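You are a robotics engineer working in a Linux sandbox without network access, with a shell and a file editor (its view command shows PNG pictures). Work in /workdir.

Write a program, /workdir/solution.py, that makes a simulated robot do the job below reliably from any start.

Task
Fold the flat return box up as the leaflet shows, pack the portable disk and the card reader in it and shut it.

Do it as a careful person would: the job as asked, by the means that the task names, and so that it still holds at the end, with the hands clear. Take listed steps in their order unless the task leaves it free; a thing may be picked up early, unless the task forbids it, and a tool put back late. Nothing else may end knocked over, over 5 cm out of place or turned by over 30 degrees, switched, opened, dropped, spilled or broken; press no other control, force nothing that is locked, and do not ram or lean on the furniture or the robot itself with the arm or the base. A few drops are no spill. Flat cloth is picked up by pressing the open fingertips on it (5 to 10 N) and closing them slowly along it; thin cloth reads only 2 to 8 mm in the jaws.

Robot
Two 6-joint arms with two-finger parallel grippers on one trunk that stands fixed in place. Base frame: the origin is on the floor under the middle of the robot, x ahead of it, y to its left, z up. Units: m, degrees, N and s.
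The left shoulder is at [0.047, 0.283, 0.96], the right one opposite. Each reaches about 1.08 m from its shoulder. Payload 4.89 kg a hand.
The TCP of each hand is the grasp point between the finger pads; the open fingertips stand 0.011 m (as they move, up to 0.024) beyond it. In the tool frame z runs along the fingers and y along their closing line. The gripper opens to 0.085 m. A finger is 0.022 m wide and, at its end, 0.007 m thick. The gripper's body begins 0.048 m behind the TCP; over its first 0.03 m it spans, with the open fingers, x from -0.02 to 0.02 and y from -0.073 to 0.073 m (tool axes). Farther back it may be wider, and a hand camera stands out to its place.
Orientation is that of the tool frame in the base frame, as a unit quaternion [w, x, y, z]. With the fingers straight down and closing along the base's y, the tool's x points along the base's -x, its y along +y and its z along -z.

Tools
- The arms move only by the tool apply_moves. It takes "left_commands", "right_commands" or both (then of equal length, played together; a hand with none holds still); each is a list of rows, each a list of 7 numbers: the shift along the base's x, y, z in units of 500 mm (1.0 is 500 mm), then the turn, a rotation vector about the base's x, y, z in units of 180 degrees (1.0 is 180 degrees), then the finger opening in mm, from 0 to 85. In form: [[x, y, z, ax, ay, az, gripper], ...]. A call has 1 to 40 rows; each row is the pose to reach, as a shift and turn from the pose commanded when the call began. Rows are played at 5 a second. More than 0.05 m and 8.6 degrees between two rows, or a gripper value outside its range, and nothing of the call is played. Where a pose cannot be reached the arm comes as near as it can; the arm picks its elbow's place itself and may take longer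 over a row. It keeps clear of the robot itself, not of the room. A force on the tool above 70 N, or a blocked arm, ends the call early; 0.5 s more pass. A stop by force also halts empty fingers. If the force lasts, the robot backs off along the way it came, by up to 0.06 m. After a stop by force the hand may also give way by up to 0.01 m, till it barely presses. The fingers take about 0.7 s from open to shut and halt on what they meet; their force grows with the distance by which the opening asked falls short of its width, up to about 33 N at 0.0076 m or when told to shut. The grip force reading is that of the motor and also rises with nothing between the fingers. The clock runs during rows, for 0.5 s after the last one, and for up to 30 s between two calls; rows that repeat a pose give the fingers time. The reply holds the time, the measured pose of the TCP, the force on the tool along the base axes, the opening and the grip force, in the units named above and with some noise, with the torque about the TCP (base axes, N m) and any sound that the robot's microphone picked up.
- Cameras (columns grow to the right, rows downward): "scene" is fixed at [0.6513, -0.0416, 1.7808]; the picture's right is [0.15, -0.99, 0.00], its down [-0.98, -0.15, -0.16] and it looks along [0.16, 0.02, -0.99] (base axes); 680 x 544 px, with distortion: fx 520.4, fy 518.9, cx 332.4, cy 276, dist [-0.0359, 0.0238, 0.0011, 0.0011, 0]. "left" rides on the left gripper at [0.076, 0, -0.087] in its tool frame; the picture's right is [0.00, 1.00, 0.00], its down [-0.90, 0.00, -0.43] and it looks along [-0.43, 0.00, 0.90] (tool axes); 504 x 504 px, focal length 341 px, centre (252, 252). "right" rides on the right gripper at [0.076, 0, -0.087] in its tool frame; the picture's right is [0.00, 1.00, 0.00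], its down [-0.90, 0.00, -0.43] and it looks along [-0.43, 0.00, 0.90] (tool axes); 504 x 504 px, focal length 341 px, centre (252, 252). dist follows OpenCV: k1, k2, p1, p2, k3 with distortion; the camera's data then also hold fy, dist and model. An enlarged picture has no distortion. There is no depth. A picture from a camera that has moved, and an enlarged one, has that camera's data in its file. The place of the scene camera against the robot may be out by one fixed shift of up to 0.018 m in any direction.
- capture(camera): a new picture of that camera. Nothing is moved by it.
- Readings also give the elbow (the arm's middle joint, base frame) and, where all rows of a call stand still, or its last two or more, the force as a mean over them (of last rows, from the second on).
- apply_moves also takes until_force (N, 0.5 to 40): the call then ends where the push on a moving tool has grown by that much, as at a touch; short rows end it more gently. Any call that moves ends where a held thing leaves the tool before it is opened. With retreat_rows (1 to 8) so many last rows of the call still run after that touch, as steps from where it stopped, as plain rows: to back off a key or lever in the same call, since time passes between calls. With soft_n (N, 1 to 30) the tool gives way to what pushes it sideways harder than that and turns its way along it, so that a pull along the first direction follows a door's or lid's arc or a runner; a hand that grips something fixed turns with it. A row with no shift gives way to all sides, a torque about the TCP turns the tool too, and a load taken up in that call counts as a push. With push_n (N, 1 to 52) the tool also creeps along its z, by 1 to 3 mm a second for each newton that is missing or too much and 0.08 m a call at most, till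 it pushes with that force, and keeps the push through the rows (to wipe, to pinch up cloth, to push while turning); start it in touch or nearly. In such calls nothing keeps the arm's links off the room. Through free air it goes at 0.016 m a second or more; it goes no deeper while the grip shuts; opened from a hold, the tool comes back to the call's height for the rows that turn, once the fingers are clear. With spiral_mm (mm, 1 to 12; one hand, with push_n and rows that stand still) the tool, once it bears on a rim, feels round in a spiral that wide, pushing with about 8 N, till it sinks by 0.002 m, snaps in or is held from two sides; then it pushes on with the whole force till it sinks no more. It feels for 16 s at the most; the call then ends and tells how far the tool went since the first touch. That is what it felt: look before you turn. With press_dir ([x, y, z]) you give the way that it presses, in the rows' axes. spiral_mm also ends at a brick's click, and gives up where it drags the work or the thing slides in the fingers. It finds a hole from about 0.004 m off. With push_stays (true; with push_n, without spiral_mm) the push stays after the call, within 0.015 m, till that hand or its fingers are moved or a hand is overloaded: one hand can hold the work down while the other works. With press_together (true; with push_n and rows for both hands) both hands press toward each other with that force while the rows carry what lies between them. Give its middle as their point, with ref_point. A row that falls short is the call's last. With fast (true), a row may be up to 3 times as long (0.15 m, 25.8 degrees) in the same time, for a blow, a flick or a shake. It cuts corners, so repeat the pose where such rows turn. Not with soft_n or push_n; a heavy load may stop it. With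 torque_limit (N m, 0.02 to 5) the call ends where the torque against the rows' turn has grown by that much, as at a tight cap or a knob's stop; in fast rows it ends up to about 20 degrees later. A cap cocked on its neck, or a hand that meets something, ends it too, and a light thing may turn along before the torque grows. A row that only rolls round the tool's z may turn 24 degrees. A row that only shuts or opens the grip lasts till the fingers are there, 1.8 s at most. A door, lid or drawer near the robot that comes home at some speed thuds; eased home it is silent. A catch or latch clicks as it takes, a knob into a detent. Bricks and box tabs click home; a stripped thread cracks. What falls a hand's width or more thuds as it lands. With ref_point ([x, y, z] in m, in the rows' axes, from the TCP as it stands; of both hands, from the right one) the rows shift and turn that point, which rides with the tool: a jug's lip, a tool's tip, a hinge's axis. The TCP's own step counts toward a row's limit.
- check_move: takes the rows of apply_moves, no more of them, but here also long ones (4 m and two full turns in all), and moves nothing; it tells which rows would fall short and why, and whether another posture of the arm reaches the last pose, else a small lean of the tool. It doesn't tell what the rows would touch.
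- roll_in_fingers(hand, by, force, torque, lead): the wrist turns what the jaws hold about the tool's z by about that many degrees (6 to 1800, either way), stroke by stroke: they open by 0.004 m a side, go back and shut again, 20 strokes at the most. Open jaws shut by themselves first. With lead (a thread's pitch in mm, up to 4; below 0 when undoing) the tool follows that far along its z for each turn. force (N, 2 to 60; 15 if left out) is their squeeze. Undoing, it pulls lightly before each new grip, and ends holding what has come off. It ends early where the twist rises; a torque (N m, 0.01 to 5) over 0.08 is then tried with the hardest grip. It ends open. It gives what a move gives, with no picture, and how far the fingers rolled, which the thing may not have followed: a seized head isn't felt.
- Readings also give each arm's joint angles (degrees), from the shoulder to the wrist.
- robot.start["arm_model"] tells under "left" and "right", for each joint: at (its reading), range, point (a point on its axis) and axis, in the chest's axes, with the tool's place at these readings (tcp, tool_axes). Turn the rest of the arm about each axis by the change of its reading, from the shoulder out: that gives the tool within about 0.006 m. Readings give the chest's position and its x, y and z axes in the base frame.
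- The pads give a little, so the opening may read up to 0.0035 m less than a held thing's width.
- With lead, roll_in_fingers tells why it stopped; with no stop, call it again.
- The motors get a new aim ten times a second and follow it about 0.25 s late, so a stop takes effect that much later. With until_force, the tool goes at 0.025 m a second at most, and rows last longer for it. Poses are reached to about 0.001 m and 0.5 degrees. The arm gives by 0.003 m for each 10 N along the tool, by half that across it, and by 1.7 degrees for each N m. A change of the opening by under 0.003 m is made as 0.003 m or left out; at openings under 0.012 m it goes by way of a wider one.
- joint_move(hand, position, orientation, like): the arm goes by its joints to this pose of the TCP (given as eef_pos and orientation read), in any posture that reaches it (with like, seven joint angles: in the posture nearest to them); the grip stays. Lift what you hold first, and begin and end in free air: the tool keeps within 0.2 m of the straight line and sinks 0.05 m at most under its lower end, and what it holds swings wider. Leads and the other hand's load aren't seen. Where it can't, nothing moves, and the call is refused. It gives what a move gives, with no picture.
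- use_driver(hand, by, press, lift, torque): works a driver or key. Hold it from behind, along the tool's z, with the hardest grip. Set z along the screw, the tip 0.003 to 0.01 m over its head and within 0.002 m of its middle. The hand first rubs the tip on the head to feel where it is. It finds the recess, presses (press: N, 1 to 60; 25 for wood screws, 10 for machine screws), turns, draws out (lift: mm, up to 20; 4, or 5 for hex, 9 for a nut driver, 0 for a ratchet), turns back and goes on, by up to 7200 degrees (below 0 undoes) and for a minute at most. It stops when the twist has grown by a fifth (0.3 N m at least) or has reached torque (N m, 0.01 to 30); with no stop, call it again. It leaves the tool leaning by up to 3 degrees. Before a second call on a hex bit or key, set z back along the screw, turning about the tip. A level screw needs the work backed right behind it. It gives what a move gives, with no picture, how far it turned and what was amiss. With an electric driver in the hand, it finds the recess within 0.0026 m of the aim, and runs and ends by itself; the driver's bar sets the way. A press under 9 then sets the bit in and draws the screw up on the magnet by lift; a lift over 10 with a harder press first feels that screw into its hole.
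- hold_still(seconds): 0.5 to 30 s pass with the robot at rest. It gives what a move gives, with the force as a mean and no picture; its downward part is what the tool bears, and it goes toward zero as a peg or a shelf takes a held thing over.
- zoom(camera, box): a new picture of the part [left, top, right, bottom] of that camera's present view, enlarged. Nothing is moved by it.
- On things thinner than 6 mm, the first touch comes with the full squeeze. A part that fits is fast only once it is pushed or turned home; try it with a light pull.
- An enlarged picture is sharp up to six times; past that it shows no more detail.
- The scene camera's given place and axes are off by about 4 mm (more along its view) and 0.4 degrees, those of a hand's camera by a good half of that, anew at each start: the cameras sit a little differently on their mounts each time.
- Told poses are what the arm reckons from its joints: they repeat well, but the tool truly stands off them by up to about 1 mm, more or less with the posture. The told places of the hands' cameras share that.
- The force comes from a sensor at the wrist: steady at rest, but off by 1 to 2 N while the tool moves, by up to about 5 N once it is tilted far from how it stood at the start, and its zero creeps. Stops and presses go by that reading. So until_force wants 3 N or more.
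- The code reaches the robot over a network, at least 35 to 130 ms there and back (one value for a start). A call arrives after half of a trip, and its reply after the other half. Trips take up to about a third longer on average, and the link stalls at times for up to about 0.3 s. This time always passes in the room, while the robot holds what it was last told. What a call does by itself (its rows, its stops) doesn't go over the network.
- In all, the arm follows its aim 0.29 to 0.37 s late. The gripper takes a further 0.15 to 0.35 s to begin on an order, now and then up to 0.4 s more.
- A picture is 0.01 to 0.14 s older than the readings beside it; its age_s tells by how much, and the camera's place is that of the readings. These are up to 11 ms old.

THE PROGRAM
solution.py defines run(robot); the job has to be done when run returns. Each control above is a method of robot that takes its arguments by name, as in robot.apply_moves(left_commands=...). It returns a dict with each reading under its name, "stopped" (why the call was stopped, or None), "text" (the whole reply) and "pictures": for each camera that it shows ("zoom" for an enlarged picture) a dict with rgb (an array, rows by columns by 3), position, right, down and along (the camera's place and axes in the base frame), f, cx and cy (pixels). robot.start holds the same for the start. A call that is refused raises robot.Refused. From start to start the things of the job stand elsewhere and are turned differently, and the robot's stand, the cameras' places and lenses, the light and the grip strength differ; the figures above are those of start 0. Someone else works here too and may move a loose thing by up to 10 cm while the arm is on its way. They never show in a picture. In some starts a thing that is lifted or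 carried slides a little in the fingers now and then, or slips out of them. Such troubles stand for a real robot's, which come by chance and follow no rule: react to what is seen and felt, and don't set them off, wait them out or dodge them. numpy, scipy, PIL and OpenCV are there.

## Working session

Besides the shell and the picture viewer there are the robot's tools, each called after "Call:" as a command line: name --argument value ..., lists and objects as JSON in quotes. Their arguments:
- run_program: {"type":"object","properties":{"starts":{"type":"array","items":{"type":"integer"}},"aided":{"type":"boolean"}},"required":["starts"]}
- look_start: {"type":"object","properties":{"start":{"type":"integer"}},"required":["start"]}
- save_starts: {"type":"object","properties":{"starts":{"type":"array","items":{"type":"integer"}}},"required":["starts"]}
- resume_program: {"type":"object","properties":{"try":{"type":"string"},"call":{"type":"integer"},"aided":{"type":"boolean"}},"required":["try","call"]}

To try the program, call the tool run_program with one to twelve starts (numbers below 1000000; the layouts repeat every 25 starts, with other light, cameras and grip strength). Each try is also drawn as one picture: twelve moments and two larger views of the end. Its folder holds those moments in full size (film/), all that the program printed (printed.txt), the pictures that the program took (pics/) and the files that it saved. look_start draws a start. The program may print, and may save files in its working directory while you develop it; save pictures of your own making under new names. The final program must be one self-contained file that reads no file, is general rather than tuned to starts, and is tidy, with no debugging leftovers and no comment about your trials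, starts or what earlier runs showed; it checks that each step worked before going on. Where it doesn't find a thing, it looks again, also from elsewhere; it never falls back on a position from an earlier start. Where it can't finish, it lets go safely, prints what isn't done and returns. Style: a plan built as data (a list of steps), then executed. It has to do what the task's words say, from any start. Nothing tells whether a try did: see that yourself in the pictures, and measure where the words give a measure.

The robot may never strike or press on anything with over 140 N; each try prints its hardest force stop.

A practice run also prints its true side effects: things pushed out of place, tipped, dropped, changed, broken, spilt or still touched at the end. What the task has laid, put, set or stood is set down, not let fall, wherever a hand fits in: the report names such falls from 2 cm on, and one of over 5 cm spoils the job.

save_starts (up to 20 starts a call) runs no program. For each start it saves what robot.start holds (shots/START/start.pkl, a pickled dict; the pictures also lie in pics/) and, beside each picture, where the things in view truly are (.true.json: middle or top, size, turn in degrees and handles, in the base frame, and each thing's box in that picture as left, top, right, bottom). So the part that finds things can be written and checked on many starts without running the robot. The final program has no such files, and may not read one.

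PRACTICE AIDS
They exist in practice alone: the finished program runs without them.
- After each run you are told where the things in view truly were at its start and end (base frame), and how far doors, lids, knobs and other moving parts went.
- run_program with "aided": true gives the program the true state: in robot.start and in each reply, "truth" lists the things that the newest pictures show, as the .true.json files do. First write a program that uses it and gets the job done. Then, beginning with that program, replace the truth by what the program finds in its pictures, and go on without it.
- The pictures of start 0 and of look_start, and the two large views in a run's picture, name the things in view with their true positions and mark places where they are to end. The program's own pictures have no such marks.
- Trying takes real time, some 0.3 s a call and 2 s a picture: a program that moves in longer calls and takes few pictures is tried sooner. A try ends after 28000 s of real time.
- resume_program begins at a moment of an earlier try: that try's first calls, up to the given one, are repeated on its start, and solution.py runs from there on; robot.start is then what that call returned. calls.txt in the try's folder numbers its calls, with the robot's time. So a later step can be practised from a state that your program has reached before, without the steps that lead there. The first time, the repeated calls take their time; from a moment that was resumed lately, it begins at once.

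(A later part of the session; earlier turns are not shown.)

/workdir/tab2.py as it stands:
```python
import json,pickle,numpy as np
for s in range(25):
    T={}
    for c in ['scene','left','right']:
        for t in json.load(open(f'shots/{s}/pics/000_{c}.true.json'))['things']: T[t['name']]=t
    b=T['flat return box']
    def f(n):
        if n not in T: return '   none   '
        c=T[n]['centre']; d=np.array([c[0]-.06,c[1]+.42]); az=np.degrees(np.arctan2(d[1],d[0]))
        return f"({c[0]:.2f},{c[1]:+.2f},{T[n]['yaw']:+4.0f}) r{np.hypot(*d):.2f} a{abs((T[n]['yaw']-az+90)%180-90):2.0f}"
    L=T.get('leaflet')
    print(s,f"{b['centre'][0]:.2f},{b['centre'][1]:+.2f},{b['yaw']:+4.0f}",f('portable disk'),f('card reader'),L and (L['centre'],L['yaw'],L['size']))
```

```bash
cd /workdir; cat dev.py build.py; cat tk.py; cat mont.py
```

```text
# ======== dev only
import pickle, json, time, base64, traceback
from PIL import Image
np.set_printoptions(precision=1,suppress=True,linewidth=200)
PIV={'back wall':(0,76.5),'front wall':(0,-76.5),'left side':(-91.5,0),'right side':(91.5,0),'':(0,0)}
FLAT={'lid':(0,129.4),'lid flap':(0,272.5),'left lid wing':(-87,201.3),'right lid wing':(87,201.3)}
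class Spy:
    def __init__(s,r): s.r=r; s.n=CALL0; s.T={}; s.A={}; s.start=r.start; s.Refused=r.Refused; s.pics=[]; s.fresh={}
    def __getattr__(s,k):
        f=getattr(s.r,k)
        def g(**kw):
            r=f(**kw); s.n+=1
            if k in('capture','zoom'):
                s.fresh={}
                if 'truth' in r:
                    tr=r['truth']
                    for t in (tr['things'] if isinstance(tr,dict) else tr): s.fresh[t['name'].replace('flat return box','').strip()]=t
                    s.T.update(s.fresh)
                s.pics.append((s.n,kw.get('camera'),list(r['pictures'].values())[0],s.fresh,s.state()))
            if r.get('stopped') and 'as much as was asked' not in r['stopped']: LOG(f'   [{s.n}] stopped: '+r['stopped'][:110])
            if r.get('heard'): LOG(f'   [{s.n}] heard {r["heard"]}')
            return r
        return g
    def state(s):
        j=s.job
        return pickle.dumps({**{k:v for k,v in j.__dict__.items() if k not in('robot','reading','left','right','box','items')},
          'box':(j.box.pose,j.box.floor,j.box.angles),'items':{k:(i.pose,i.floor) for k,i in j.items.items()},
          'hands':{h.name:(tuple(h.aim),h.pressing) for h in (j.left,j.right)}})
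LINES=[]
def LOG(t,loud=True):
    LINES.append(t)
    if loud and LOUD: print(t)
def truepose(T):
    A=[];B=[]
    flat=all(k in T and abs(T[k]['now'])<1 for k in('back wall','lid'))
    for k,v in {**PIV,**(FLAT if flat else {})}.items():
        if k in T: A.append(v); B.append((T[k].get('pivot') or T[k].get('centre'))[:2])
    if len(A)<3: return None
    A=np.array(A); B=1000*np.array(B); a=A-A.mean(0); b=B-B.mean(0)
    yaw=np.degrees(np.arctan2((a[:,0]*b[:,1]-a[:,1]*b[:,0]).sum(),(a*b).sum()))
    return vec(*(B.mean(0)-turn(UP,yaw)[:2,:2]@A.mean(0)),yaw)
def short(k): return ''.join(w[0] for w in k.split())+('' if len(k)>3 else 'id')
def angles(T): return ' '.join(f"{short(k)} {t['now']:.0f}" for k,t in sorted(T.items()) if abs(t.get('now',0))>1.5)
def report(job,tag):
    spy=job.robot; tp=truepose(spy.fresh)
    e='' if tp is None or job.box.pose is None else f'err {wrap(job.box.pose-tp)}'
    LOG(f'   [{spy.n}] {tag} {job.box.pose} {e} | {angles(spy.fresh)}',False)
    return e
_look=Job.look
def look(job,*a,**k):
    v=_look(job,*a,**k); report(job,'look '+a[0].name); return v
Job.look=look
_measure=Job.measure
def measure(job,views,hinge,*a,**k):
    r=_measure(job,views,hinge,*a,**k); LOG(f'      {hinge} {r[0]:.0f}..{r[1]:.0f}',False); return r
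Job.measure=measure
_room=room_between; ROOM=[1e3]
_apart=Hand.keep_apart
def keep_apart(h,rows):
    global room_between
    def rb(a,b): r=_room(a,b); ROOM[0]=min(ROOM[0],r); return r
    room_between=rb
    try: _apart(h,rows)
    finally: room_between=_room
Hand.keep_apart=keep_apart
_run=run; _init=Job.__init__
def run(robot):
    if STATE:
        model=robot.start.get('arm_model') or pickle.loads(base64.b64decode(MODEL))
        robot.start={**robot.hold_still(seconds=0.5),'arm_model':model}
    spy=Spy(robot); spy.n+=bool(STATE)
    def init(job,r):
        _init(job,r); spy.job=job
        pickle.dump(robot.start['arm_model'],open('model.pkl','wb'))
        if STATE:
            st=pickle.loads(base64.b64decode(STATE))
            job.box.pose,job.box.floor,job.box.angles=st.pop('box')
            for k,v in st.pop('items').items(): job.items[k].pose,job.items[k].floor=v
            for k,(aim,p) in st.pop('hands').items(): h=getattr(job,k); h.aim=Pose(*aim); h.pressing=p
            job.__dict__.update(st)
    Job.__init__=init
    states={}
    def wrapstep(i,st):
        def act(job,*a):
            ROOM[0]=1e3; states.setdefault(i,(spy.n,spy.state()))
            try: st.action(job,*a)
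            except Exception as e:
                LOG(f'{i} {st.name} FAILED [{spy.n}] {e!r} line {traceback.extract_tb(e.__traceback__)[1].lineno}')
                if STOP: raise SystemExit
                raise
            states[i+1]=(spy.n,spy.state())
            e=report(job,'end')
            LOG(f'{i} {st.name[-16:]} [{spy.n}] {job.reading["clock"]:.0f}s room {ROOM[0]:.0f} {e} | {angles(spy.fresh)}')
        return st._replace(action=act)
    PLAN[:]=[wrapstep(i,s) for i,s in enumerate(PLAN)][FIRST:LAST]
    try:
        _run(spy)
        if EXTRA: EXTRA(spy.job)
    except SystemExit: pass
    finally:
        open('log.txt','w').write('\n'.join(LINES)+'\n'); pickle.dump(states,open('states.pkl','wb'))
        if KEEP: pickle.dump([(n,c,{**p,'rgb':cv2.imencode('.png',p['rgb'])[1]},t,s) for n,c,p,t,s in spy.pics],open('pics.pkl','wb'))
"""build.py [final] [from=RUN:STEP] [last=N] [loud=0] [stop=0] [extra=file]"""
import sys,glob,pickle,base64
o=dict(a.split('=') if '=' in a else (a,1) for a in sys.argv[1:])
src=''.join(open(f).read() for f in sorted(glob.glob('src/*.py')))
if 'final' not in o:
    state=model=''; first=call=0
    if 'from' in o:
        r,first=o['from'].split(':'); first=int(first); d=glob.glob(f'runs/{r}*')[0]
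        call,st=pickle.load(open(d+'/states.pkl','rb'))[first]
        state=base64.b64encode(st).decode(); model=base64.b64encode(open(d+'/model.pkl','rb').read()).decode()
        print('resume',d,'call',call)
    src+=f"\nSTATE={state!r}\nMODEL={model!r}\nCALL0={call}\nFIRST={int(o.get('first',first))}\nLAST={o.get('last')}\nLOUD={o.get('loud',1)}\nSTOP={o.get('stop',1)}\nKEEP={o.get('keep',1)}\nEXTRA=None\n"+open('dev.py').read()
    if 'extra' in o: src+=open(o['extra']).read()
compile(src,'solution.py','exec'); open('solution.py','w').write(src)
import pickle,json,types
exec(''.join(open(f'src/{f}.py').read() for f in ('a_model','b_vision','c_robot','d_job','e_fold')))
np.set_printoptions(precision=0,suppress=True,linewidth=200)
for s in list(range(25))+[-1,-2]:
    d=pickle.load(open(f'shots/{max(s,0)}/start.pkl','rb'))
    t=[t for t in json.load(open(f'shots/{max(s,0)}/pics/000_scene.true.json'))['things'] if t['name']=='flat return box'][0]
    job=Job(types.SimpleNamespace(start=d)); job.box.pose=vec(t['centre'][0]*1000,t['centre'][1]*1000,t['yaw'])
    sx=min(SIDES,key=lambda sx: job.box.at(100*sx,0,0)[0])
    if s<0: job.box.pose=vec(765 if s==-1 else 740,225,0); sx=1
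    O=list(side_options(job,sx)); o=max(O,key=lambda o:o[0])
    print(s,job.box.pose,len(O),round(o[0]),o[1].name,o[2],bearing(-o[3][:,2]).round(),o[5][0,0].round())
import sys,glob
from PIL import Image
d=sorted(glob.glob('runs/*'))[-1] if sys.argv[1]=='-' else glob.glob(f'runs/{sys.argv[1]}*')[0]
fs=[f for a in sys.argv[2:] for f in sorted(glob.glob(f'{d}/{a}.png'))]
n=min(3,len(fs)) if len(fs)!=4 else 2; H=460
ims=[Image.open(f).convert('RGB') for f in fs]; ims=[i.resize((i.width*H//i.height,H),Image.LANCZOS) for i in ims]
w=max(i.width for i in ims)
W=Image.new('RGB',(w*n,H*((len(fs)+n-1)//n)))
for k,i in enumerate(ims): W.paste(i,(k%n*w,k//n*H))
W.save('v/m.png'); print([f.split('/')[-1] for f in fs])
```

View /workdir/start0/pics/000_scene.png

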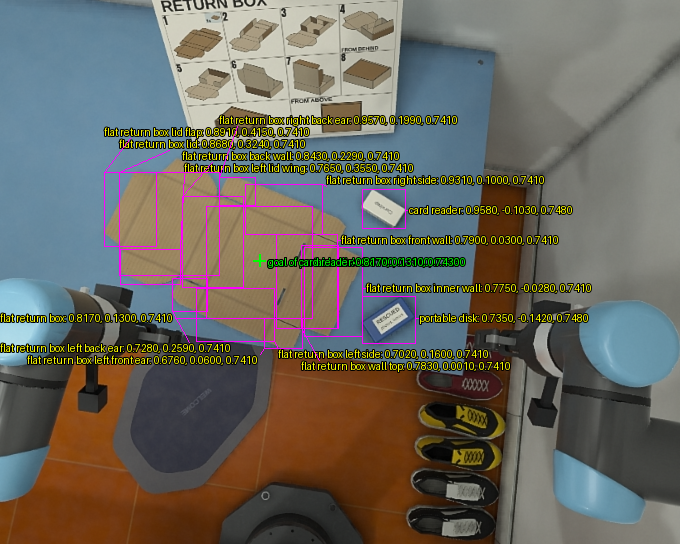

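```bash
cd /workdir; cat ops.py; ls runs | tail -20; python3 tab2.py | head -40; nproc
```

```text
UP=np.array([0,0,1.])
def fmt(v): return '['+' '.join(f'{x:.1f}' for x in v)+']'
def say(g,B,h,tag=''): print('  ',tag,h[0],fmt(B.inv(g.tip(h))),'F',fmt(B.R.T@g.force(h)))
def hold(g,B,h,xy,az,tilt=40,force=16,z0=3):
    R=B.R@lean(az,tilt,az); zt=z0+11*np.sin(np.radians(tilt))
    g.go(**{h:[(B.p(*xy,130),R,0),(B.p(*xy,zt+3),R,0)]})
    g.go(**{h:[(None,None,0)]},hold=11,push_n=force,push_stays=True,press_dir=[0,0,-1])
    say(g,B,h,'hold')
def release(g,h,dz=0.13):
    g.cmd[h]=g.pose(h)
    g.go(**{h:[(g.tip(h)+UP*dz,)]},quiet=True); g.cmd[h]=g.pose(h)
def pry(g,B,h,hinge,out,width,R,top=35,load=13,z=None):
    hinge=np.r_[hinge,1.5]; out=np.r_[out,0.]
    s=hinge+out*(width+11+4); s[2]=0
    g.go(**{h:[(B.p(*s+UP*120),R,0),(B.p(*s+UP*4),R,0)]},hold=1); g.cmd[h]=g.pose(h)
    if z is None:
        g.go(**{h:[(B.p(*s-UP*4),R,0)]},until_force=3,step=0.0015)
        z=B.inv(g.tip(h))[2]
    s[2]=z+0.4
    g.go(**{h:[(B.p(*s),R,0)]},hold=2); f0=g.force(h)
    d=5.5
    for i in range(10):
        s=s-out*d
        g.go(**{h:[(B.p(*s),R,0)]},hold=2,step=0.002)
        n=(g.force(h)-f0)@B.d(*out)
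        if n>load-1.2: break
        d=2.5 if n<1.5 else (load-n)/2.6
    say(g,B,h,f'z {z:.1f} edge {i} {n:.1f} cmd {fmt(s)}')
    pre=n/2.8; w=width-pre
    arc=lambda a: s-out*(w*(1-np.cos(np.radians(a))))+UP*w*np.sin(np.radians(a))
    g.go(**{h:[(B.p(*arc(a)),R,0) for a in np.arange(3,top+1,3.2)]},hold=2)
    say(g,B,h,'lifted')
    if (g.force(h)-f0)@B.d(*out)<2.5: raise RuntimeError('missed')
    s=s+out*(pre+4)
    g.go(**{h:[(B.p(*arc(top)+out*(pre+2)-UP*3),R,0),(B.p(*s+UP*10),R,0),(B.p(*s+UP*1.5),R,0)]},step=0.01)
    return z
def fold(g,B,h,hinge,out,width,top,R,rr=None,marks=(),a0=14):
    hinge=np.r_[hinge,1.5]; out=np.r_[out,0.]; rr=rr or width-11
    def at(r,a,off=0):
        a=np.radians(a); return hinge+out*(r*np.cos(a)+off*np.sin(a)+11)+UP*(r*np.sin(a)-off*np.cos(a))
    def face(a): return at(width,a,1.5)-UP*(width-rr)-out*np.interp(a,[30,60],[2.5,0])
    b=a0
    for m in (25,40,60,90):
        g.go(**{h:[(B.p(*face(a)),R,0) for a in np.linspace(b,m,int((m-b)/6)+2)]},step=0.01,hold=2); b=m
        say(g,B,h,f'at {m}')
    for m in list(marks)+[top]:
        g.go(**{h:[(B.p(*at(rr,a,1.5)),R,0) for a in np.linspace(b,m,int((m-b)/7)+2)[1:]]},step=0.01,hold=2)
        say(g,B,h,f'at {m}'); b=m
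    g.go(**{h:[(B.p(*at(rr,a,1.5)),R,0) for a in np.arange(top-10,75,-12)]+[(B.p(*at(rr,80,1.5)+UP*80),R,0)]},step=0.02)
def lift_fold(g,B,h,hinge,out,width,top,R,marks=(),load=13):
    pry(g,B,h,hinge,out,width,R,load=load); fold(g,B,h,hinge,out,width,top,R,marks=marks)
def hold2(g,B,h,xy,R,force=25):
    zt=3+11*abs(R[2,0])+6*abs(R[2,1])
    g.go(**{h:[(B.p(*xy,140),R,0),(B.p(*xy,zt+3),R,0)]})
    g.go(**{h:[(None,None,0)]},hold=11,push_n=force,push_stays=True,press_dir=[0,0,-1])
    say(g,B,h,'hold')
def ear(g,B,h,sx,sy,side,top,R,z=22,l=44,start=-25):
    zc=z+12
    hinge=np.array([sx*(91.5+zc*np.cos(np.radians(side))),sy*73.2,z])
    def at(a):
        a=np.radians(a); d=np.array([-sx*np.sin(a),sy*np.cos(a),0]); n=np.array([sx*np.cos(a),sy*np.sin(a),0])
        m=R.T@B.d(*n); k=np.hypot(m[0],m[1])
        return hinge+d*l+n*(1.5+max(11*abs(m[0])+6*abs(m[1]),7*abs(m[0])+12*abs(m[1])))
    g.go(**{h:[(B.p(*at(start)*[1,1,0]+UP*100),R,0),(B.p(*at(start)),R,0)]})
    b=start
    for m in (45,90,top):
        g.go(**{h:[(B.p(*at(a)),R,0) for a in np.linspace(b,m,int((m-b)/9)+2)[1:]]},hold=2); b=m
        say(g,B,h,f'ear {m}')
    g.truth((h,),None)
    g.go(**{h:[(B.p(*at(a)),R,0) for a in np.arange(top-12,70,-15)]+[(B.p(*at(70)*[1,1,0]+UP*100),R,0)]})
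def support(B,R,n):
    m=R.T@B.d(*n); return 11*abs(m[0])+6*abs(m[1])
def engage(g,B,h,s,out,R,load,z=None):
    """s: point (box mm) just clear of the edge; touch table, load the edge"""
    s=np.array(s,float); s[2]=0
    g.go(**{h:[(B.p(*s+UP*100),R,0),(B.p(*s+UP*4),R,0)]},hold=1); g.cmd[h]=g.pose(h)
    if z is None:
        g.go(**{h:[(B.p(*s-UP*4),R,0)]},until_force=3,step=0.0015)
        z=B.inv(g.tip(h))[2]
    s[2]=z+0.4
    g.go(**{h:[(B.p(*s),R,0)]},hold=2); f0=g.force(h)
    d=5.5
    for i in range(10):
        s=s-out*d
        g.go(**{h:[(B.p(*s),R,0)]},hold=2,step=0.002)
        n=(g.force(h)-f0)@B.d(*out)
        if n>load-1.2: break
        d=2.5 if n<1.5 else (load-n)/2.6
    say(g,B,h,f'z {z:.1f} edge {i} {n:.1f} cmd {fmt(s)}')
    return s,f0,n
def ang(g,cams,tag=None,keys=('fw','wt','iw','lfe','rfe','ls','rs')):
    T={}
    for c in cams:
        r=g.r.capture(camera=c); tr=r['truth']
        for t in (tr['things'] if isinstance(tr,dict) else tr): T[t['name'].replace('flat return box','').strip()]=t
        if tag: Image.fromarray(r['pictures'][c]['rgb']).save(f'{tag}_{c}.png')
    g.T=T
    A={''.join(w[0] for w in k.split())+('' if len(k)>3 else 'id'):t['now'] for k,t in T.items() if 'now' in t}
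    b=T.get('',{})
    print('     ',' '.join(f'{k} {A[k]}' for k in keys if k in A),b.get('centre',''),b.get('yaw',''),b.get('tilt','') or '')
def e2(a): a=np.radians(a); return np.array([0,-np.cos(a),np.sin(a)])
def chain(X,phi,psi,r,off=0):
    """point at r along the inner wall, off outside its mid-plane"""
    return np.array([X,-76.5,1.5])+53.2*e2(phi)+6.6*e2(phi+psi/2)+r*e2(phi+psi)+off*e2(phi+psi-90)
def heard(g):
    for l in g.last['text'].split('\n'):
        if any(w in l.lower() for w in('click','sound','heard','thud','crack')): print('   !!',l[:200])
def tipz(w): return 24-(54.6-55*np.sqrt(1-(w/110-0.12)**2))
FING=np.array([(x,y,0) for x in(-11,11) for y in(0,6.5)]+[(x,12,-6) for x in(-7,7)],float)
def upright(g,B,h,sx,R,Y=-30,z=38):
    off=support(B,R,(1,0,0))+1.5
    g.go(**{h:[(B.p(sx*140,Y,100),R,0),(B.p(sx*140,Y,z),R,0)]})
    g.go(**{h:[(B.p(sx*(91.5+off-0.5),Y,z),R,0)]},step=0.008,hold=1)
    g.go(**{h:[(B.p(sx*125,Y,z),R,0),(B.p(sx*125,Y,100),R,0)]},step=0.02)
def chain2(X,phi,wt,psi,r,off=0):
    return np.array([X,-76.5,1.5])+53.2*e2(phi)+6.6*e2(phi+wt)+r*e2(phi+psi)+off*e2(phi+psi-90)
LK=('bw','lid','lf','llw','rlw','lbe','rbe')
def e3(a): a=np.radians(a); return np.array([0,np.cos(a),np.sin(a)])
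def lidpt(X,bw,ld,s,off=0): return np.array([X,76.5,1.5])+52.9*e3(bw)+s*e3(bw+ld)+off*e3(bw+ld-90)
def flappt(X,bw,ld,lf,r,off=0): return lidpt(X,bw,ld,143.1)+r*e3(bw+ld+lf)+off*e3(bw+ld+lf-90)
PAD=np.array([(x,y,0) for x in(-11,11) for y in(-6.5,6.5)],float)
def touch(p,n,Rb):
    """tip position that puts the foremost pad corner on p of a face with normal n"""
    c=PAD@Rb.T; d=c@n; c=c[d<d.min()+0.5].mean(0); return p-c
019_start0
020_start0
021_start0
022_start0
023_start0
024_start0
025_start0
026_start0
027_start0
028_start0
029_start0
030_start0
031_start0
032_start0
033_start0
034_start0
035_start0
036_start0
037_start0
038_start0
0 0.82,+0.13, -15 (0.73,-0.14, -48) r0.73 a70 (0.96,-0.10, +65) r0.95 a46 None
1 0.79,+0.05, -22 (0.77,-0.18, -24) r0.75 a43 (0.99,-0.18,-131) r0.96 a35 None
2 0.76,+0.18, -10 (0.84,-0.20, -48) r0.82 a64 (0.71,-0.07,-108) r0.74 a44 None
3 0.78,+0.14,  -5 (0.69,-0.13,-137) r0.69 a18 (0.78,-0.18, -90) r0.76 a71 None
4 0.82,+0.15, +41 (0.84,-0.13, -28) r0.83 a48 (1.02,-0.20,-165) r0.99 a 2 None
5 0.84,+0.11, +26 (0.70,-0.13, -49) r0.71 a73 (0.88,-0.16, -65) r0.86 a83 None
6 0.74,+0.16, +12 (0.68,-0.10, -57) r0.70 a84 (0.81,-0.10,-121) r0.82 a36 None
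7 0.83,+0.15, -15 (0.83,-0.21,+141) r0.80 a54 (0.96,-0.09, +83) r0.96 a63 None
8 0.81,+0.24,-148 (0.78,-0.10, -90) r0.79 a66 (0.92,-0.11, -31) r0.91 a51 None
9 0.83,+0.22,  -2 (0.83,-0.18, -21) r0.81 a38 (0.81,-0.04, -60) r0.84 a87 None
10 0.84,+0.19, +14 (0.67,-0.18,-106) r0.66 a53 (0.81,-0.08, -69) r0.82 a86 None
11 0.77,-0.01,  -2 (0.71,-0.26,+134) r0.67 a60 (0.90,-0.25, +51) r0.85 a39 None
12 0.82,+0.17,  +7 (0.70,-0.19, +78) r0.68 a58 (0.89,-0.19,+177) r0.86 a18 None
13 0.76,+0.15,  -1 (0.91,-0.21,+140) r0.88 a54 (0.72,-0.10, -17) r0.73 a43 None
14 0.76,+0.15,-165 (0.69,-0.20, -72) r0.67 a89 (0.89,-0.23,+159) r0.85 a34 None
15 0.75,+0.15,  -6 (0.73,-0.13,-137) r0.73 a19 (0.96,-0.14,-138) r0.94 a25 None
16 0.81,+0.09,  +1 (0.84,-0.25,-138) r0.80 a30 (1.02,-0.33, -61) r0.97 a66 None
17 0.79,+0.18, +36 (0.80,-0.16, -38) r0.78 a57 (0.96,-0.16, +97) r0.94 a81 None
18 0.76,+0.17, -25 (1.01,-0.06, -59) r1.01 a80 (0.79,-0.10, -70) r0.79 a86 None
19 0.76,+0.20, +22 (0.75,-0.06, +84) r0.78 a56 (0.96,-0.06, -71) r0.97 a87 None
20 0.83,+0.10, +16 (0.72,-0.09, -47) r0.74 a73 (0.93,-0.18, +98) r0.90 a83 None
21 0.80,+0.18,  +1 (0.75,-0.11, +17) r0.76 a 7 (0.99,-0.12, -47) r0.98 a65 None
22 0.77,+0.24, -14 (0.80,-0.15, +13) r0.78 a 7 (0.82,-0.01,+162) r0.86 a46 None
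23 0.78,+0.16, +17 (0.76,-0.18,-176) r0.74 a15 (1.01,-0.12, -66) r0.99 a83 None
24 0.82,+0.16, +20 (0.87,-0.08,+170) r0.88 a33 (0.75,-0.11, -15) r0.75 a39 None
2
```

```bash
cd /workdir; for r in 028 030 032 033; do echo "=== $r"; awk '/^def touch\(p,n,Rb\)|^def flappt|^def chain2/{f=NR} {a[NR]=$0} END{for(i=f+2;i<=NR;i++)print a[i]}' runs/${r}_start0/solution.py; done
```

```text
=== 028
def run(robot):
    robot.start=robot.hold_still(seconds=0.5)
    g=Rig(robot); B=Box(0.7632,0.2210,0.3); h='right'
    X=0; out=np.array([0,-1.,0])
    def pose(phi,wt,psi,r,w):
        A=phi+psi; Rb=rot([1,0,0],np.interp(A,[130,180],[25,0]))@lean(180,np.interp(A,[130,170],[0,15]),0)
        n=e2(A-90); p=chain2(X,phi,wt,psi,r,1.5)+n*max(-(FING@Rb.T)@n)
        return (B.p(*(p+Rb@[0,-w/2,24-tipz(w)])),B.R@Rb,w)
    cur=np.array((0,12,104,20,0))
    g.go(right=[(B.p(0,-195,15),B.R@rot([1,0,0],25)@lean(0,0,0),0),pose(*cur)],step=0.008,hold=2); say(g,B,h); ang(g,('right',))
    for m in ((25,12,106,20,0),(50,12,102,28,0),(70,12,96,35,0),(87,12,92,35,0),(87,12,92,35,50),(88,12,120,36,42),(88,20,140,38,32),(90,40,160,40,22),(90,80,180,42,12),(90,90,180,42,0)):
        m=np.array(m); n=int(np.abs(m-cur)[[0,2,4]].sum()/5)+2
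        g.go(right=[pose(*(cur*(1-t)+m*t)) for t in np.linspace(0,1,n)[1:]],step=0.01,hold=3); cur=m
        say(g,B,h,f'{m} gap {g.last["right_finger_gap"]*1000:.1f} {g.last["right_finger_force"]}'); heard(g)
        ang(g,('right','left') if m[0]>60 else ('right',),f'b{m[0]+m[2]}')
        if m[0]>20 and g.T['front wall']['now']<m[0]*0.6: return
=== 030
def run(robot):
    robot.start=robot.hold_still(seconds=0.5)
    g=Rig(robot); B=Box(0.7637,0.2212,0.3); h='left'; g.grip['right']=0
    g.go(right=[(g.tip('right')+B.d(0,-0.0005,0),None,12)],hold=3); say(g,B,'right',str(g.last['right_finger_gap']))
    release(g,'left',0.09)
    R=B.R@lean(45,25,-45)
    g.go(left=[(B.p(45,-20,90),R,0),(B.p(45,-74,68),R,0)],hold=2); say(g,B,h); ang(g,('left',),'p0')
    for F in (15,25,35):
        g.go(left=[(None,None,0)],hold=8,push_n=F,push_stays=True,press_dir=[0,0,-1]); say(g,B,h,str(F)); heard(g); ang(g,('left',))
    for w in (0,12,0):
        g.go(right=[(None,None,w)],hold=4); say(g,B,h,f'w {w} {g.last["right_finger_gap"]}'); heard(g); ang(g,('left',))
    release(g,'left',0.04); ang(g,('left',))
    g.go(right=[(None,None,40)],hold=4); ang(g,('left',),'p1'); heard(g)
=== 032
LK=('bw','lid','lf','llw','rlw','lbe','rbe')
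def run(robot):
    robot.start=robot.hold_still(seconds=0.5)
    g=Rig(robot); g.grip['right']=0
    g.go(left=[(g.tip('left')+[0,0.05,0.05],),(np.array([0.74,0.47,0.9]),lean(0,0,-90))])
    t=g.tip('right')
    g.go(right=[(t+[0,0,0.001],),(t+[-0.005,-0.11,0.001],),(t+[-0.005,-0.11,-0.001],)],step=0.02,hold=1)
    g.go(right=[(None,None,30)],hold=3); g.go(right=[(g.tip('right')+[0,0,0.1],)])
    B=truebox(g.truth(('scene','left','right')))
    hold2(g,B,'right',(0,175),B.R@lean(-100,40,-100),32)
    h='left'; R=B.R@lean(0,0,-90)
    pry(g,B,h,(0,272.5),(0,1),46.5,R,load=16); ang(g,('left',),None,LK)
    fold(g,B,h,(0,272.5),(0,1),46.5,130,R,marks=(110,)); ang(g,('left',),'f',LK)
    for sx in (1,-1):
        g.go(left=[(B.p(0,340,150),)]); release(g,'right',0.06)
        hold2(g,B,'right',(-15*sx,160),B.R@lean(-100,40,-100),32)
        R=B.R@lean(0,0,0)
        g.go(left=[(B.p(sx*150,260,150),B.R@lean(0,0,0))])
        pry(g,B,h,(sx*87,222),(sx,0),45.6,R,load=16); ang(g,('left',),None,LK)
        fold(g,B,h,(sx*87,222),(sx,0),45.6,170,R,marks=(120,150)); ang(g,('left',),f'w{sx}',LK)
=== 033
LK=('bw','lid','lf','llw','rlw','lbe','rbe')
def run(robot):
    robot.start=robot.hold_still(seconds=0.5)
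    g=Rig(robot); B=Box(0.7597,0.1154,0.3); h='left'
    for sx in (1,-1):
        hold2(g,B,'right',(-15*sx,160),B.R@lean(-100,40,-100),32)
        R=B.R@lean(0,0,0)
        g.go(left=[(B.p(sx*150,260,150),B.R@lean(0,0,0))])
        pry(g,B,h,(sx*87,222),(sx,0),45.6,R,load=16); ang(g,('left',),None,LK)
        fold(g,B,h,(sx*87,222),(sx,0),45.6,170,R,marks=(120,150)); ang(g,('left',),f'w{sx}',LK)
        g.go(left=[(B.p(sx*60,240,150),),(B.p(0,340,150),)]); release(g,'right',0.06)
    ang(g,('left','scene'),'e',LK)
```

```bash
cd /workdir; for r in 036 037 038; do echo "=== $r"; awk '/^def touch\(p,n,Rb\)|^def flappt|^def chain2/{f=NR} {a[NR]=$0} END{for(i=f+2;i<=NR;i++)print a[i]}' runs/${r}_start0/solution.py; head -60 runs/${r}_start0/printed.txt; done
```

```text
=== 036
    c=PAD@Rb.T; d=c@n; c=c[d<d.min()+0.5].mean(0); return p-c
def run(robot):
    robot.start=robot.hold_still(seconds=0.5)
    g=Rig(robot); B=Box(0.762,0.1158,0.3); h='left'
    R=B.R@lean(-100,30,-100)
    g.go(right=[(B.p(0,100,130),),(B.p(0,15,130),R,0)])
    hold2(g,B,'right',(0,15),R,30)
    def pinch(bw,lf,w,r=20,pull=0): return (B.p(*flappt(0,bw,0,lf,r)+pull*e3(bw)),B.R@lean(90,90-(bw+lf),0),w)
    g.go(left=[pinch(0,65,35,90),pinch(0,65,35),pinch(0,65,0)],hold=3); say(g,B,h,str(g.last['left_finger_gap']))
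    cur=np.array([0,65.,0])
    def to(m):
        nonlocal cur
        m=np.array(m,float); L=[cur*(1-t)+m*t for t in np.linspace(0,1,7)[1:]]
        g.go(left=[pinch(a[0],a[1],0,pull=a[2]) for a in L],hold=2); cur=m
        say(g,B,h,str(m)); ang(g,('left',),None,LK)
    for m in ((5,65,3),(25,63,3),(55,60,3),(25,65,1)): to(m)
    g.go(left=[pinch(25,65,50)],hold=3); g.go(left=[pinch(25,65,50,90)])
    Rb=lean(90,20,-90); R=B.R@Rb
    g.go(left=[(B.p(0,330,170),R,0),(B.p(0,315,45),R,0)])
    ang(g,('left',),'b',LK)
    for bw,s in ((25,125),(45,125),(70,120),(78,20),(84,-15),(90,-15)):
        p=touch(lidpt(0,bw,0,s,1.5),e3(bw-90),Rb) if bw>=70 else lidpt(0,bw,0,143.1,1.5)+[0,5,-18]
        g.go(left=[(B.p(*p),R,0)],step=0.012,hold=2); say(g,B,h,str(bw)); ang(g,('left',),None,LK)
    g.go(left=[(B.p(0,100,45),),(B.p(0,150,110),),(B.p(0,260,110),)],step=0.02)
    ang(g,('left','scene'),'c',LK)
   hold r [0.6 15.7 7.6] F [-5.9 -2.2 24.4]
   0.0029 l [-0.3 281.8 21.3] F [0.4 3.2 -1.1]
   [ 5. 65.  3.] l [-0.2 279.8 39.1] F [-0.3 -3.5 -1.8]
      bw 3.6 lid 2.2 lf 63.5 llw 86.2 rlw 88.4 lbe 81.4 rbe 81.3 [0.762, 0.116, 0.741] 0.0 
   [25. 63.  3.] l [-0.4 255.7 105.5] F [1.7 -3.8 -3.9]
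      bw 18.7 lid 8.8 lf 59.4 llw 86.2 rlw 88.4 lbe 81.4 rbe 81.3 [0.762, 0.116, 0.741] 0.0 
   [55. 60.  3.] l [-0.9 180.7 181.2] F [3.3 -2.6 -5.4]
      bw 47.7 lid 10.1 lf 56.0 llw 86.2 rlw 88.4 lbe 85.9 rbe 85.9 [0.762, 0.117, 0.741] 0.0 
   [25. 65.  1.] l [-0.1 254.9 106.3] F [-1.7 0.9 -0.3]
      bw 21.1 lid 5.8 lf 63.2 llw 86.2 rlw 88.4 lbe 81.7 rbe 81.7 [0.762, 0.117, 0.741] 0.0 
      bw 16.2 lid 3.5 lf 63.2 llw 86.1 rlw 88.4 lbe 81.7 rbe 81.7 [0.763, 0.117, 0.741] 0.0 
   25 l [-0.4 260.1 66.1] F [-1.0 1.3 -1.0]
      bw 21.6 lid 5.4 lf 63.2 llw 86.1 rlw 88.4 lbe 81.7 rbe 81.7 [0.763, 0.117, 0.741] 0.0 
   45 l [-0.6 221.0 122.6] F [-0.8 0.8 -1.0]
      bw 37.2 lid 11.4 lf 63.2 llw 86.1 rlw 88.4 lbe 84.5 rbe 84.5 [0.763, 0.117, 0.741] 0.0 
   70 l [-0.7 147.4 161.1] F [-0.7 1.5 -1.1]
      bw 60.8 lid 13.9 lf 63.2 llw 86.1 rlw 88.4 lbe 87.3 rbe 87.3 [0.763, 0.117, 0.741] 0.0 
   78 l [0.5 106.1 79.6] F [-2.5 7.7 18.6]
      bw 75.7 lid 7.3 lf 81.7 llw 86.1 rlw 88.3 lbe 88.5 rbe 88.5 [0.763, 0.116, 0.741] 0.0 
  stopped: stopped in row 5 (left hand): the force on the tool passed its limit at 76 N (the readings are from after the stop); the commanded pose is now the mea
   84 l [4.3 98.8 81.3] F [-12.8 12.6 68.0]
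      bw 84.4 lid -3.4 lf 81.4 llw 86.1 rlw 88.3 lbe 89.2 rbe 89.2 [0.763, 0.116, 0.741] 0.0 
  stopped: stopped in row 5 (left hand): the force on the tool passed its limit at 82 N (the readings are from after the stop); the commanded pose is now the mea
   90 l [5.9 93.9 79.6] F [-8.8 3.2 22.5]
      bw 89.9 lid -8.5 lf 89.1 llw 86.1 rlw 88.3 lbe 89.6 rbe 89.6 [0.764, 0.116, 0.741] 0.0 
      bw 37.5 lid -4.3 lf 65.6 llw 86.1 rlw 88.3 lbe 84.6 rbe 84.6 [0.764, 0.116, 0.741] 0.0 
=== 037
    c=PAD@Rb.T; d=c@n; c=c[d<d.min()+0.5].mean(0); return p-c
def run(robot):
    robot.start=robot.hold_still(seconds=0.5)
    g=Rig(robot); B=Box(0.764,0.116,0.2); h='left'
    release(g,'right',0.08)
    Rr=lean(-90,35,-90)
    g.go(right=[(B.p(0,-72,100),B.R@Rr,0),(B.p(0,-64,66),)])
    g.go(right=[(None,None,0)],hold=9,push_n=28,push_stays=True,press_dir=[0,0,-1]); say(g,B,'right','ridge')
    Rb=lean(90,35,-90); R=B.R@Rb
    g.go(left=[(B.p(0,275,90),R,0)])
    for bw,s in ((55,120),(75,95),(90,70)):
        p=touch(lidpt(0,bw,0,s,1.5),e3(bw-90),Rb)
        g.go(left=[(B.p(*p),R,0)],step=0.012,hold=2); say(g,B,h,str(bw)); ang(g,('left','right'),None,LK)
    b=0
    for m in (20,35,45,57):
        g.go(left=[(B.p(*touch(lidpt(0,90,a,70,1.5),e3(a),Rb)),R,0) for a in np.linspace(b,m,5)[1:]],hold=2); b=m
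        say(g,B,h,str(m)); ang(g,('left','right'),f'a{m}',LK)
   ridge r [-0.2 -64.1 61.8] F [-4.9 0.8 21.6]
   55 l [-0.6 191.0 143.2] F [-4.8 13.4 10.8]
      bw 90.6 lid -48.5 lf 65.6 llw 86.1 rlw 88.3 lbe 90.4 rbe 90.3 [0.765, 0.116, 0.741] 0.0 
  stopped: stopped in row 6 (left hand): the force on the tool passed its limit at 80 N (the readings are from after the stop); the commanded pose is now the mea
   75 l [0.9 162.6 166.7] F [-5.5 5.5 6.9]
      bw 90.5 lid -34.0 lf 65.6 llw 86.1 rlw 88.3 lbe 91.2 rbe 91.2 [0.765, 0.115, 0.741] -1.0 
  stopped: stopped in row 5 (left hand): the force on the tool passed its limit at 88 N (the readings are from after the stop); the commanded pose is now the mea
   90 l [2.7 146.1 175.6] F [-5.4 3.8 6.1]
      bw 90.4 lid -26.4 lf 65.6 llw 86.1 rlw 88.3 lbe 90.0 rbe 90.0 [0.766, 0.114, 0.741] -1.0 
   20 l [1.1 63.8 112.1] F [-1.1 1.2 -0.6]
      bw 90.4 lid 18.1 lf 65.2 llw 86.1 rlw 88.3 lbe 90.0 rbe 90.0 [0.766, 0.114, 0.741] -1.0 
   35 l [0.6 47.2 104.1] F [-0.8 2.1 -0.1]
      bw 90.5 lid 33.7 lf 65.2 llw 86.1 rlw 88.3 lbe 90.0 rbe 90.0 [0.766, 0.114, 0.742] -1.0 
   45 l [0.4 37.9 96.9] F [-0.3 2.0 0.3]
      bw 90.5 lid 43.7 lf 65.2 llw 86.1 rlw 88.3 lbe 90.0 rbe 90.0 [0.766, 0.114, 0.741] -1.0 
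   57 l [0.3 11.1 98.3] F [-0.9 3.3 0.3]
      bw 90.5 lid 55.8 lf 65.1 llw 86.9 rlw 88.3 lbe 90.1 rbe 90.1 [0.766, 0.114, 0.742] -1.0 
=== 038
    c=PAD@Rb.T; d=c@n; c=c[d<d.min()+0.5].mean(0); return p-c
def run(robot):
    robot.start=robot.hold_still(seconds=0.5)
    g=Rig(robot); B=Box(0.7658,0.1138,-0.7); h='right'
    Rr=lean(-90,30,-90); Rb=lean(90,35,-90)
    g.go(right=[(B.p(0,-66,67),),(B.p(0,-115,75),B.R@Rr),(B.p(0,-115,125),),(B.p(0,-85,140),)],step=0.02)
    def fl(ld,lf,r=25): return (B.p(*touch(flappt(0,90,ld,lf,r,1.5),e3(ld+lf),Rr)),B.R@Rr,0)
    g.go(right=[fl(56,60),fl(59,68)],step=0.008,hold=2); say(g,B,h); ang(g,('left','right'),None,LK)
    g.go(left=[(g.tip('left')+[0,0.005,0.015],),(B.p(0,110,100),),(B.p(0,110,50),),(B.p(*touch(np.array([0,78.5,48]),np.array([0,1,0]),Rb)),)],step=0.02,hold=1)
    say(g,B,'left'); ang(g,('left','right'),'a',LK)
    cur=np.array([59,68.])
    for m in ((62,85),(66,105),(71,110),(75,103)):
        m=np.array(m); g.go(right=[fl(*(cur*(1-t)+m*t)) for t in np.linspace(0,1,5)[1:]],hold=2); cur=m
        say(g,B,h,str(m)); say(g,B,'left'); ang(g,('left','right'),f'b{m[0]}',LK)
    g.go(left=[(B.p(0,110,55),),(B.p(0,100,110),),(B.p(0,0,110),B.R@lean(90,20,-90))],step=0.02); ang(g,('left','right'),None,LK)
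    Rb=lean(90,20,-90)
    g.go(left=[(B.p(*touch(lidpt(0,90,75,90,1.5),e3(75),Rb)),)],step=0.01,hold=2); say(g,B,'left'); ang(g,('left','right'),None,LK)
    g.go(right=[(g.tip('right')+[0,-0.04,0.02],)],step=0.01); ang(g,('left','right'),'c',LK)
    for a in (80,85,88,90,91):
        g.go(left=[(B.p(*touch(lidpt(0,90,a,100,1.5),e3(a),Rb)),)],step=0.004,hold=2); say(g,B,'left',str(a)); heard(g); ang(g,('left','right'),None,LK)
    g.go(left=[(g.tip('left')+[0,0,0.03],)],step=0.004); g.go(left=[(g.tip('left')+[0,0.05,0.07],)]); robot.hold_still(seconds=3); ang(g,('left','right','scene'),'d',LK)
    r [0.3 -75.9 108.1] F [0.2 1.5 1.0]
      bw 90.3 lid 61.2 lf 65.1 llw 87.1 rlw 88.3 lbe 89.9 rbe 89.9 [0.766, 0.111, 0.741] -1.0 
    l [0.1 86.4 41.1] F [-0.7 0.6 -1.0]
      bw 90.0 lid 60.7 lf 67.9 llw 87.1 rlw 88.3 lbe 89.6 rbe 89.6 [0.766, 0.111, 0.741] -1.0 
   [62 85] r [0.2 -73.9 95.1] F [1.1 0.1 1.5]
    l [0.1 86.7 41.3] F [-1.1 1.2 -1.4]
      bw 87.2 lid 67.4 lf 80.4 llw 87.2 rlw 88.3 lbe 89.4 rbe 89.4 [0.766, 0.111, 0.741] -1.0 
   [ 66 105] r [0.2 -69.2 81.8] F [1.4 -2.1 1.8]
    l [0.1 87.4 41.4] F [-1.2 3.2 -1.3]
      bw 86.4 lid 72.4 lf 103.4 llw 87.3 rlw 88.3 lbe 89.3 rbe 89.3 [0.766, 0.111, 0.741] -1.0 
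   [ 71 110] r [-0.0 -69.7 70.0] F [0.4 -2.5 1.4]
    l [0.2 87.6 41.4] F [-1.2 3.7 -1.2]
      bw 86.2 lid 77.5 lf 107.9 llw 87.4 rlw 88.3 lbe 89.3 rbe 89.3 [0.766, 0.111, 0.741] -1.0 
   [ 75 103] r [0.5 -72.9 60.1] F [0.2 -1.2 1.1]
    l [0.2 87.2 41.4] F [-0.9 3.1 -1.2]
      bw 86.7 lid 80.8 lf 103.0 llw 87.6 rlw 88.3 lbe 89.4 rbe 89.4 [0.766, 0.111, 0.741] -1.0 
      bw 86.5 lid 80.3 lf 93.3 llw 87.5 rlw 88.3 lbe 89.3 rbe 89.3 [0.766, 0.115, 0.741] -1.0 
    l [-0.1 -21.1 82.2] F [-0.6 0.6 -0.5]
      bw 86.5 lid 80.3 lf 93.3 llw 87.5 rlw 88.3 lbe 89.3 rbe 89.3 [0.766, 0.115, 0.741] -1.0 
      bw 86.5 lid 80.3 lf 93.3 llw 87.5 rlw 88.3 lbe 89.3 rbe 89.3 [0.766, 0.115, 0.741] -1.0 
   80 l [0.3 -32.8 76.8] F [-0.4 1.6 -0.2]
      bw 87.2 lid 83.3 lf 93.1 llw 87.6 rlw 88.3 lbe 89.4 rbe 89.4 [0.766, 0.115, 0.741] -1.0 
   85 l [0.5 -34.3 68.4] F [-0.4 1.0 0.2]
      bw 87.3 lid 87.8 lf 90.9 llw 87.8 rlw 88.3 lbe 89.4 rbe 89.4 [0.766, 0.115, 0.741] -1.0 
   88 l [0.4 -34.6 63.3] F [-0.5 0.1 0.9]
      bw 87.5 lid 90.4 lf 89.0 llw 87.9 rlw 88.3 lbe 89.5 rbe 89.5 [0.766, 0.115, 0.741] -1.0 
   90 l [0.4 -34.6 59.8] F [-0.3 -0.8 1.3]
      bw 87.6 lid 92.3 lf 87.4 llw 87.9 rlw 88.3 lbe 89.6 rbe 89.6 [0.766, 0.115, 0.741] -1.0 
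   91 l [0.4 -35.0 58.3] F [-0.4 -0.6 1.5]
      bw 87.7 lid 93.1 lf 86.7 llw 88.0 rlw 88.3 lbe 89.6 rbe 89.6 [0.766, 0.115, 0.741] -1.0 
      bw 87.7 lid 93.1 lf 86.7 llw 88.0 rlw 88.3 lbe 89.6 rbe 89.6 [0.766, 0.115, 0.741] -1.0 
```

```bash
cd /workdir; ls runs/001*/ runs/001*/pics v | head -60; cat shots/0/pics/000_scene.true.json | head -c 2500
```

```text
v:
g.png
m.png
m0.png
m1.png
m2.png
rect.png
top.png
z.png
{"time_s": 0.0, "things": [{"name": "flat return box", "centre": [0.817, 0.13, 0.741], "size": [0.183, 0.153, 0.003], "yaw": -15.0, "tilt": 0, "foot_top_z": [0.74, 0.743], "box": [206, 206, 312, 318]}, {"name": "portable disk", "centre": [0.735, -0.142, 0.748], "size": [0.096, 0.052, 0.016], "yaw": -48.0, "tilt": 0, "foot_top_z": [0.74, 0.756], "box": [362, 296, 415, 343]}, {"name": "flat return box inside", "top": [0.817, 0.131, 0.743], "size": [0.156, 0.116], "yaw": -15.0}, {"name": "card reader", "centre": [0.958, -0.103, 0.748], "size": [0.08, 0.044, 0.017], "yaw": 65.0, "tilt": 0, "foot_top_z": [0.74, 0.757], "box": [362, 189, 405, 228]}, {"name": "flat return box left back ear", "centre": [0.728, 0.259, 0.741], "handles": [[0.744, 0.278, 0.741]], "moves": "turns", "axis": [0.97, -0.25, 0.0], "pivot": [0.72, 0.231, 0.741], "now": 0.0, "shut_open": [90.0, 0.0], "box": [172, 278, 207, 311]}, {"name": "flat return box left side", "centre": [0.702, 0.16, 0.741], "moves": "turns", "axis": [0.25, 0.97, 0.0], "pivot": [0.728, 0.153, 0.741], "now": -0.0, "shut_open": [90.0, 0.0], "box": [196, 288, 274, 341]}, {"name": "flat return box left front ear", "centre": [0.676, 0.06, 0.741], "handles": [[0.681, 0.036, 0.741]], "moves": "turns", "axis": [-0.97, 0.25, 0.0], "pivot": [0.683, 0.089, 0.741], "now": -0.0, "shut_open": [90.0, 0.0], "box": [264, 318, 302,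 348]}, {"name": "flat return box left lid wing", "centre": [0.765, 0.355, 0.741], "handles": [[0.752, 0.371, 0.741]], "moves": "turns", "axis": [0.25, 0.97, 0.0], "pivot": [0.784, 0.346, 0.741], "now": 0.0, "shut_open": [90.0, 0.0], "box": [120, 249, 180, 284]}, {"name": "flat return box back wall", "centre": [0.843, 0.229, 0.741], "moves": "turns", "axis": [0.97, -0.25, 0.0], "pivot": [0.836, 0.204, 0.741], "now": -0.0, "shut_open": [90.0, 0.0], "box": [182, 196, 243, 287]}, {"name": "flat return box lid", "centre": [0.868, 0.324, 0.741], "moves": "turns", "axis": [0.97, -0.25, 0.0], "pivot": [0.849, 0.255, 0.741], "now": 0.0, "shut_open": [90.0, 0.0], "box": [119, 172, 219, 275]}, {"name": "flat return box front wall", "centre": [0.79, 0.03, 0.741], "moves": "turns", "axis": [-0.97, 0.25, 0.0], "pivot": [0.797, 0.055, 0.741], "now": -0.0, "shut_open": [90.0, 0.0], "box": [276, 234, 337, 328]}, {"name": "flat return box wall top", "centre": [0.783, 0.001, 0.741], "moves": "turns", "axis": [-0.97, 0.25, 0.0], "pivot": [0.784, 0.004, 0.741], "now": -0.0, "shut_open": [90.0, 0.0], "box": [301, 245, 338, 328]},ls: cannot access 'runs/001*/': No such file or directory
ls: cannot access 'runs/001*/pics': No such file or directory
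```

```bash
cd /workdir; ls runs | head -4; ls runs/*/pics | head -20; ls pics | head; find . -name "*zoom*.png" | head
```

```text
003_start0
004_start0
005_start0
006_start0
runs/003_start0/pics:
000_left.json
000_left.png
000_right.json
000_right.png
000_scene.json
000_scene.png
001_zoom.json
001_zoom.png
002_zoom.json
002_zoom.png
003_zoom.json
003_zoom.png
004_zoom.json
004_zoom.png
005_zoom.json
005_zoom.png
006_zoom.json
006_zoom.png

./runs/003_start0/pics/004_zoom.png
./runs/003_start0/pics/005_zoom.png
./runs/003_start0/pics/001_zoom.png
./runs/003_start0/pics/006_zoom.png
./runs/003_start0/pics/003_zoom.png
./runs/003_start0/pics/002_zoom.png
```

View /workdir/runs/003_start0/pics/001_zoom.png

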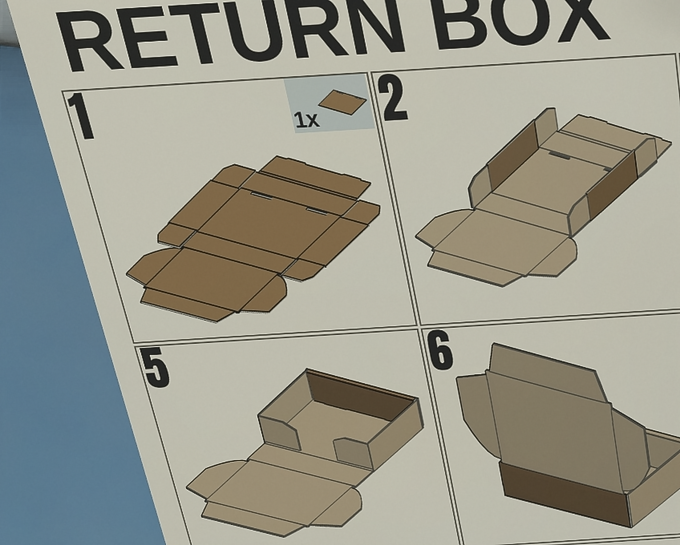

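```bash
cd /workdir; python3 mont.py 003 pics/002_zoom pics/003_zoom pics/004_zoom pics/005_zoom
```

```text
['002_zoom.png', '003_zoom.png', '004_zoom.png', '005_zoom.png']
```

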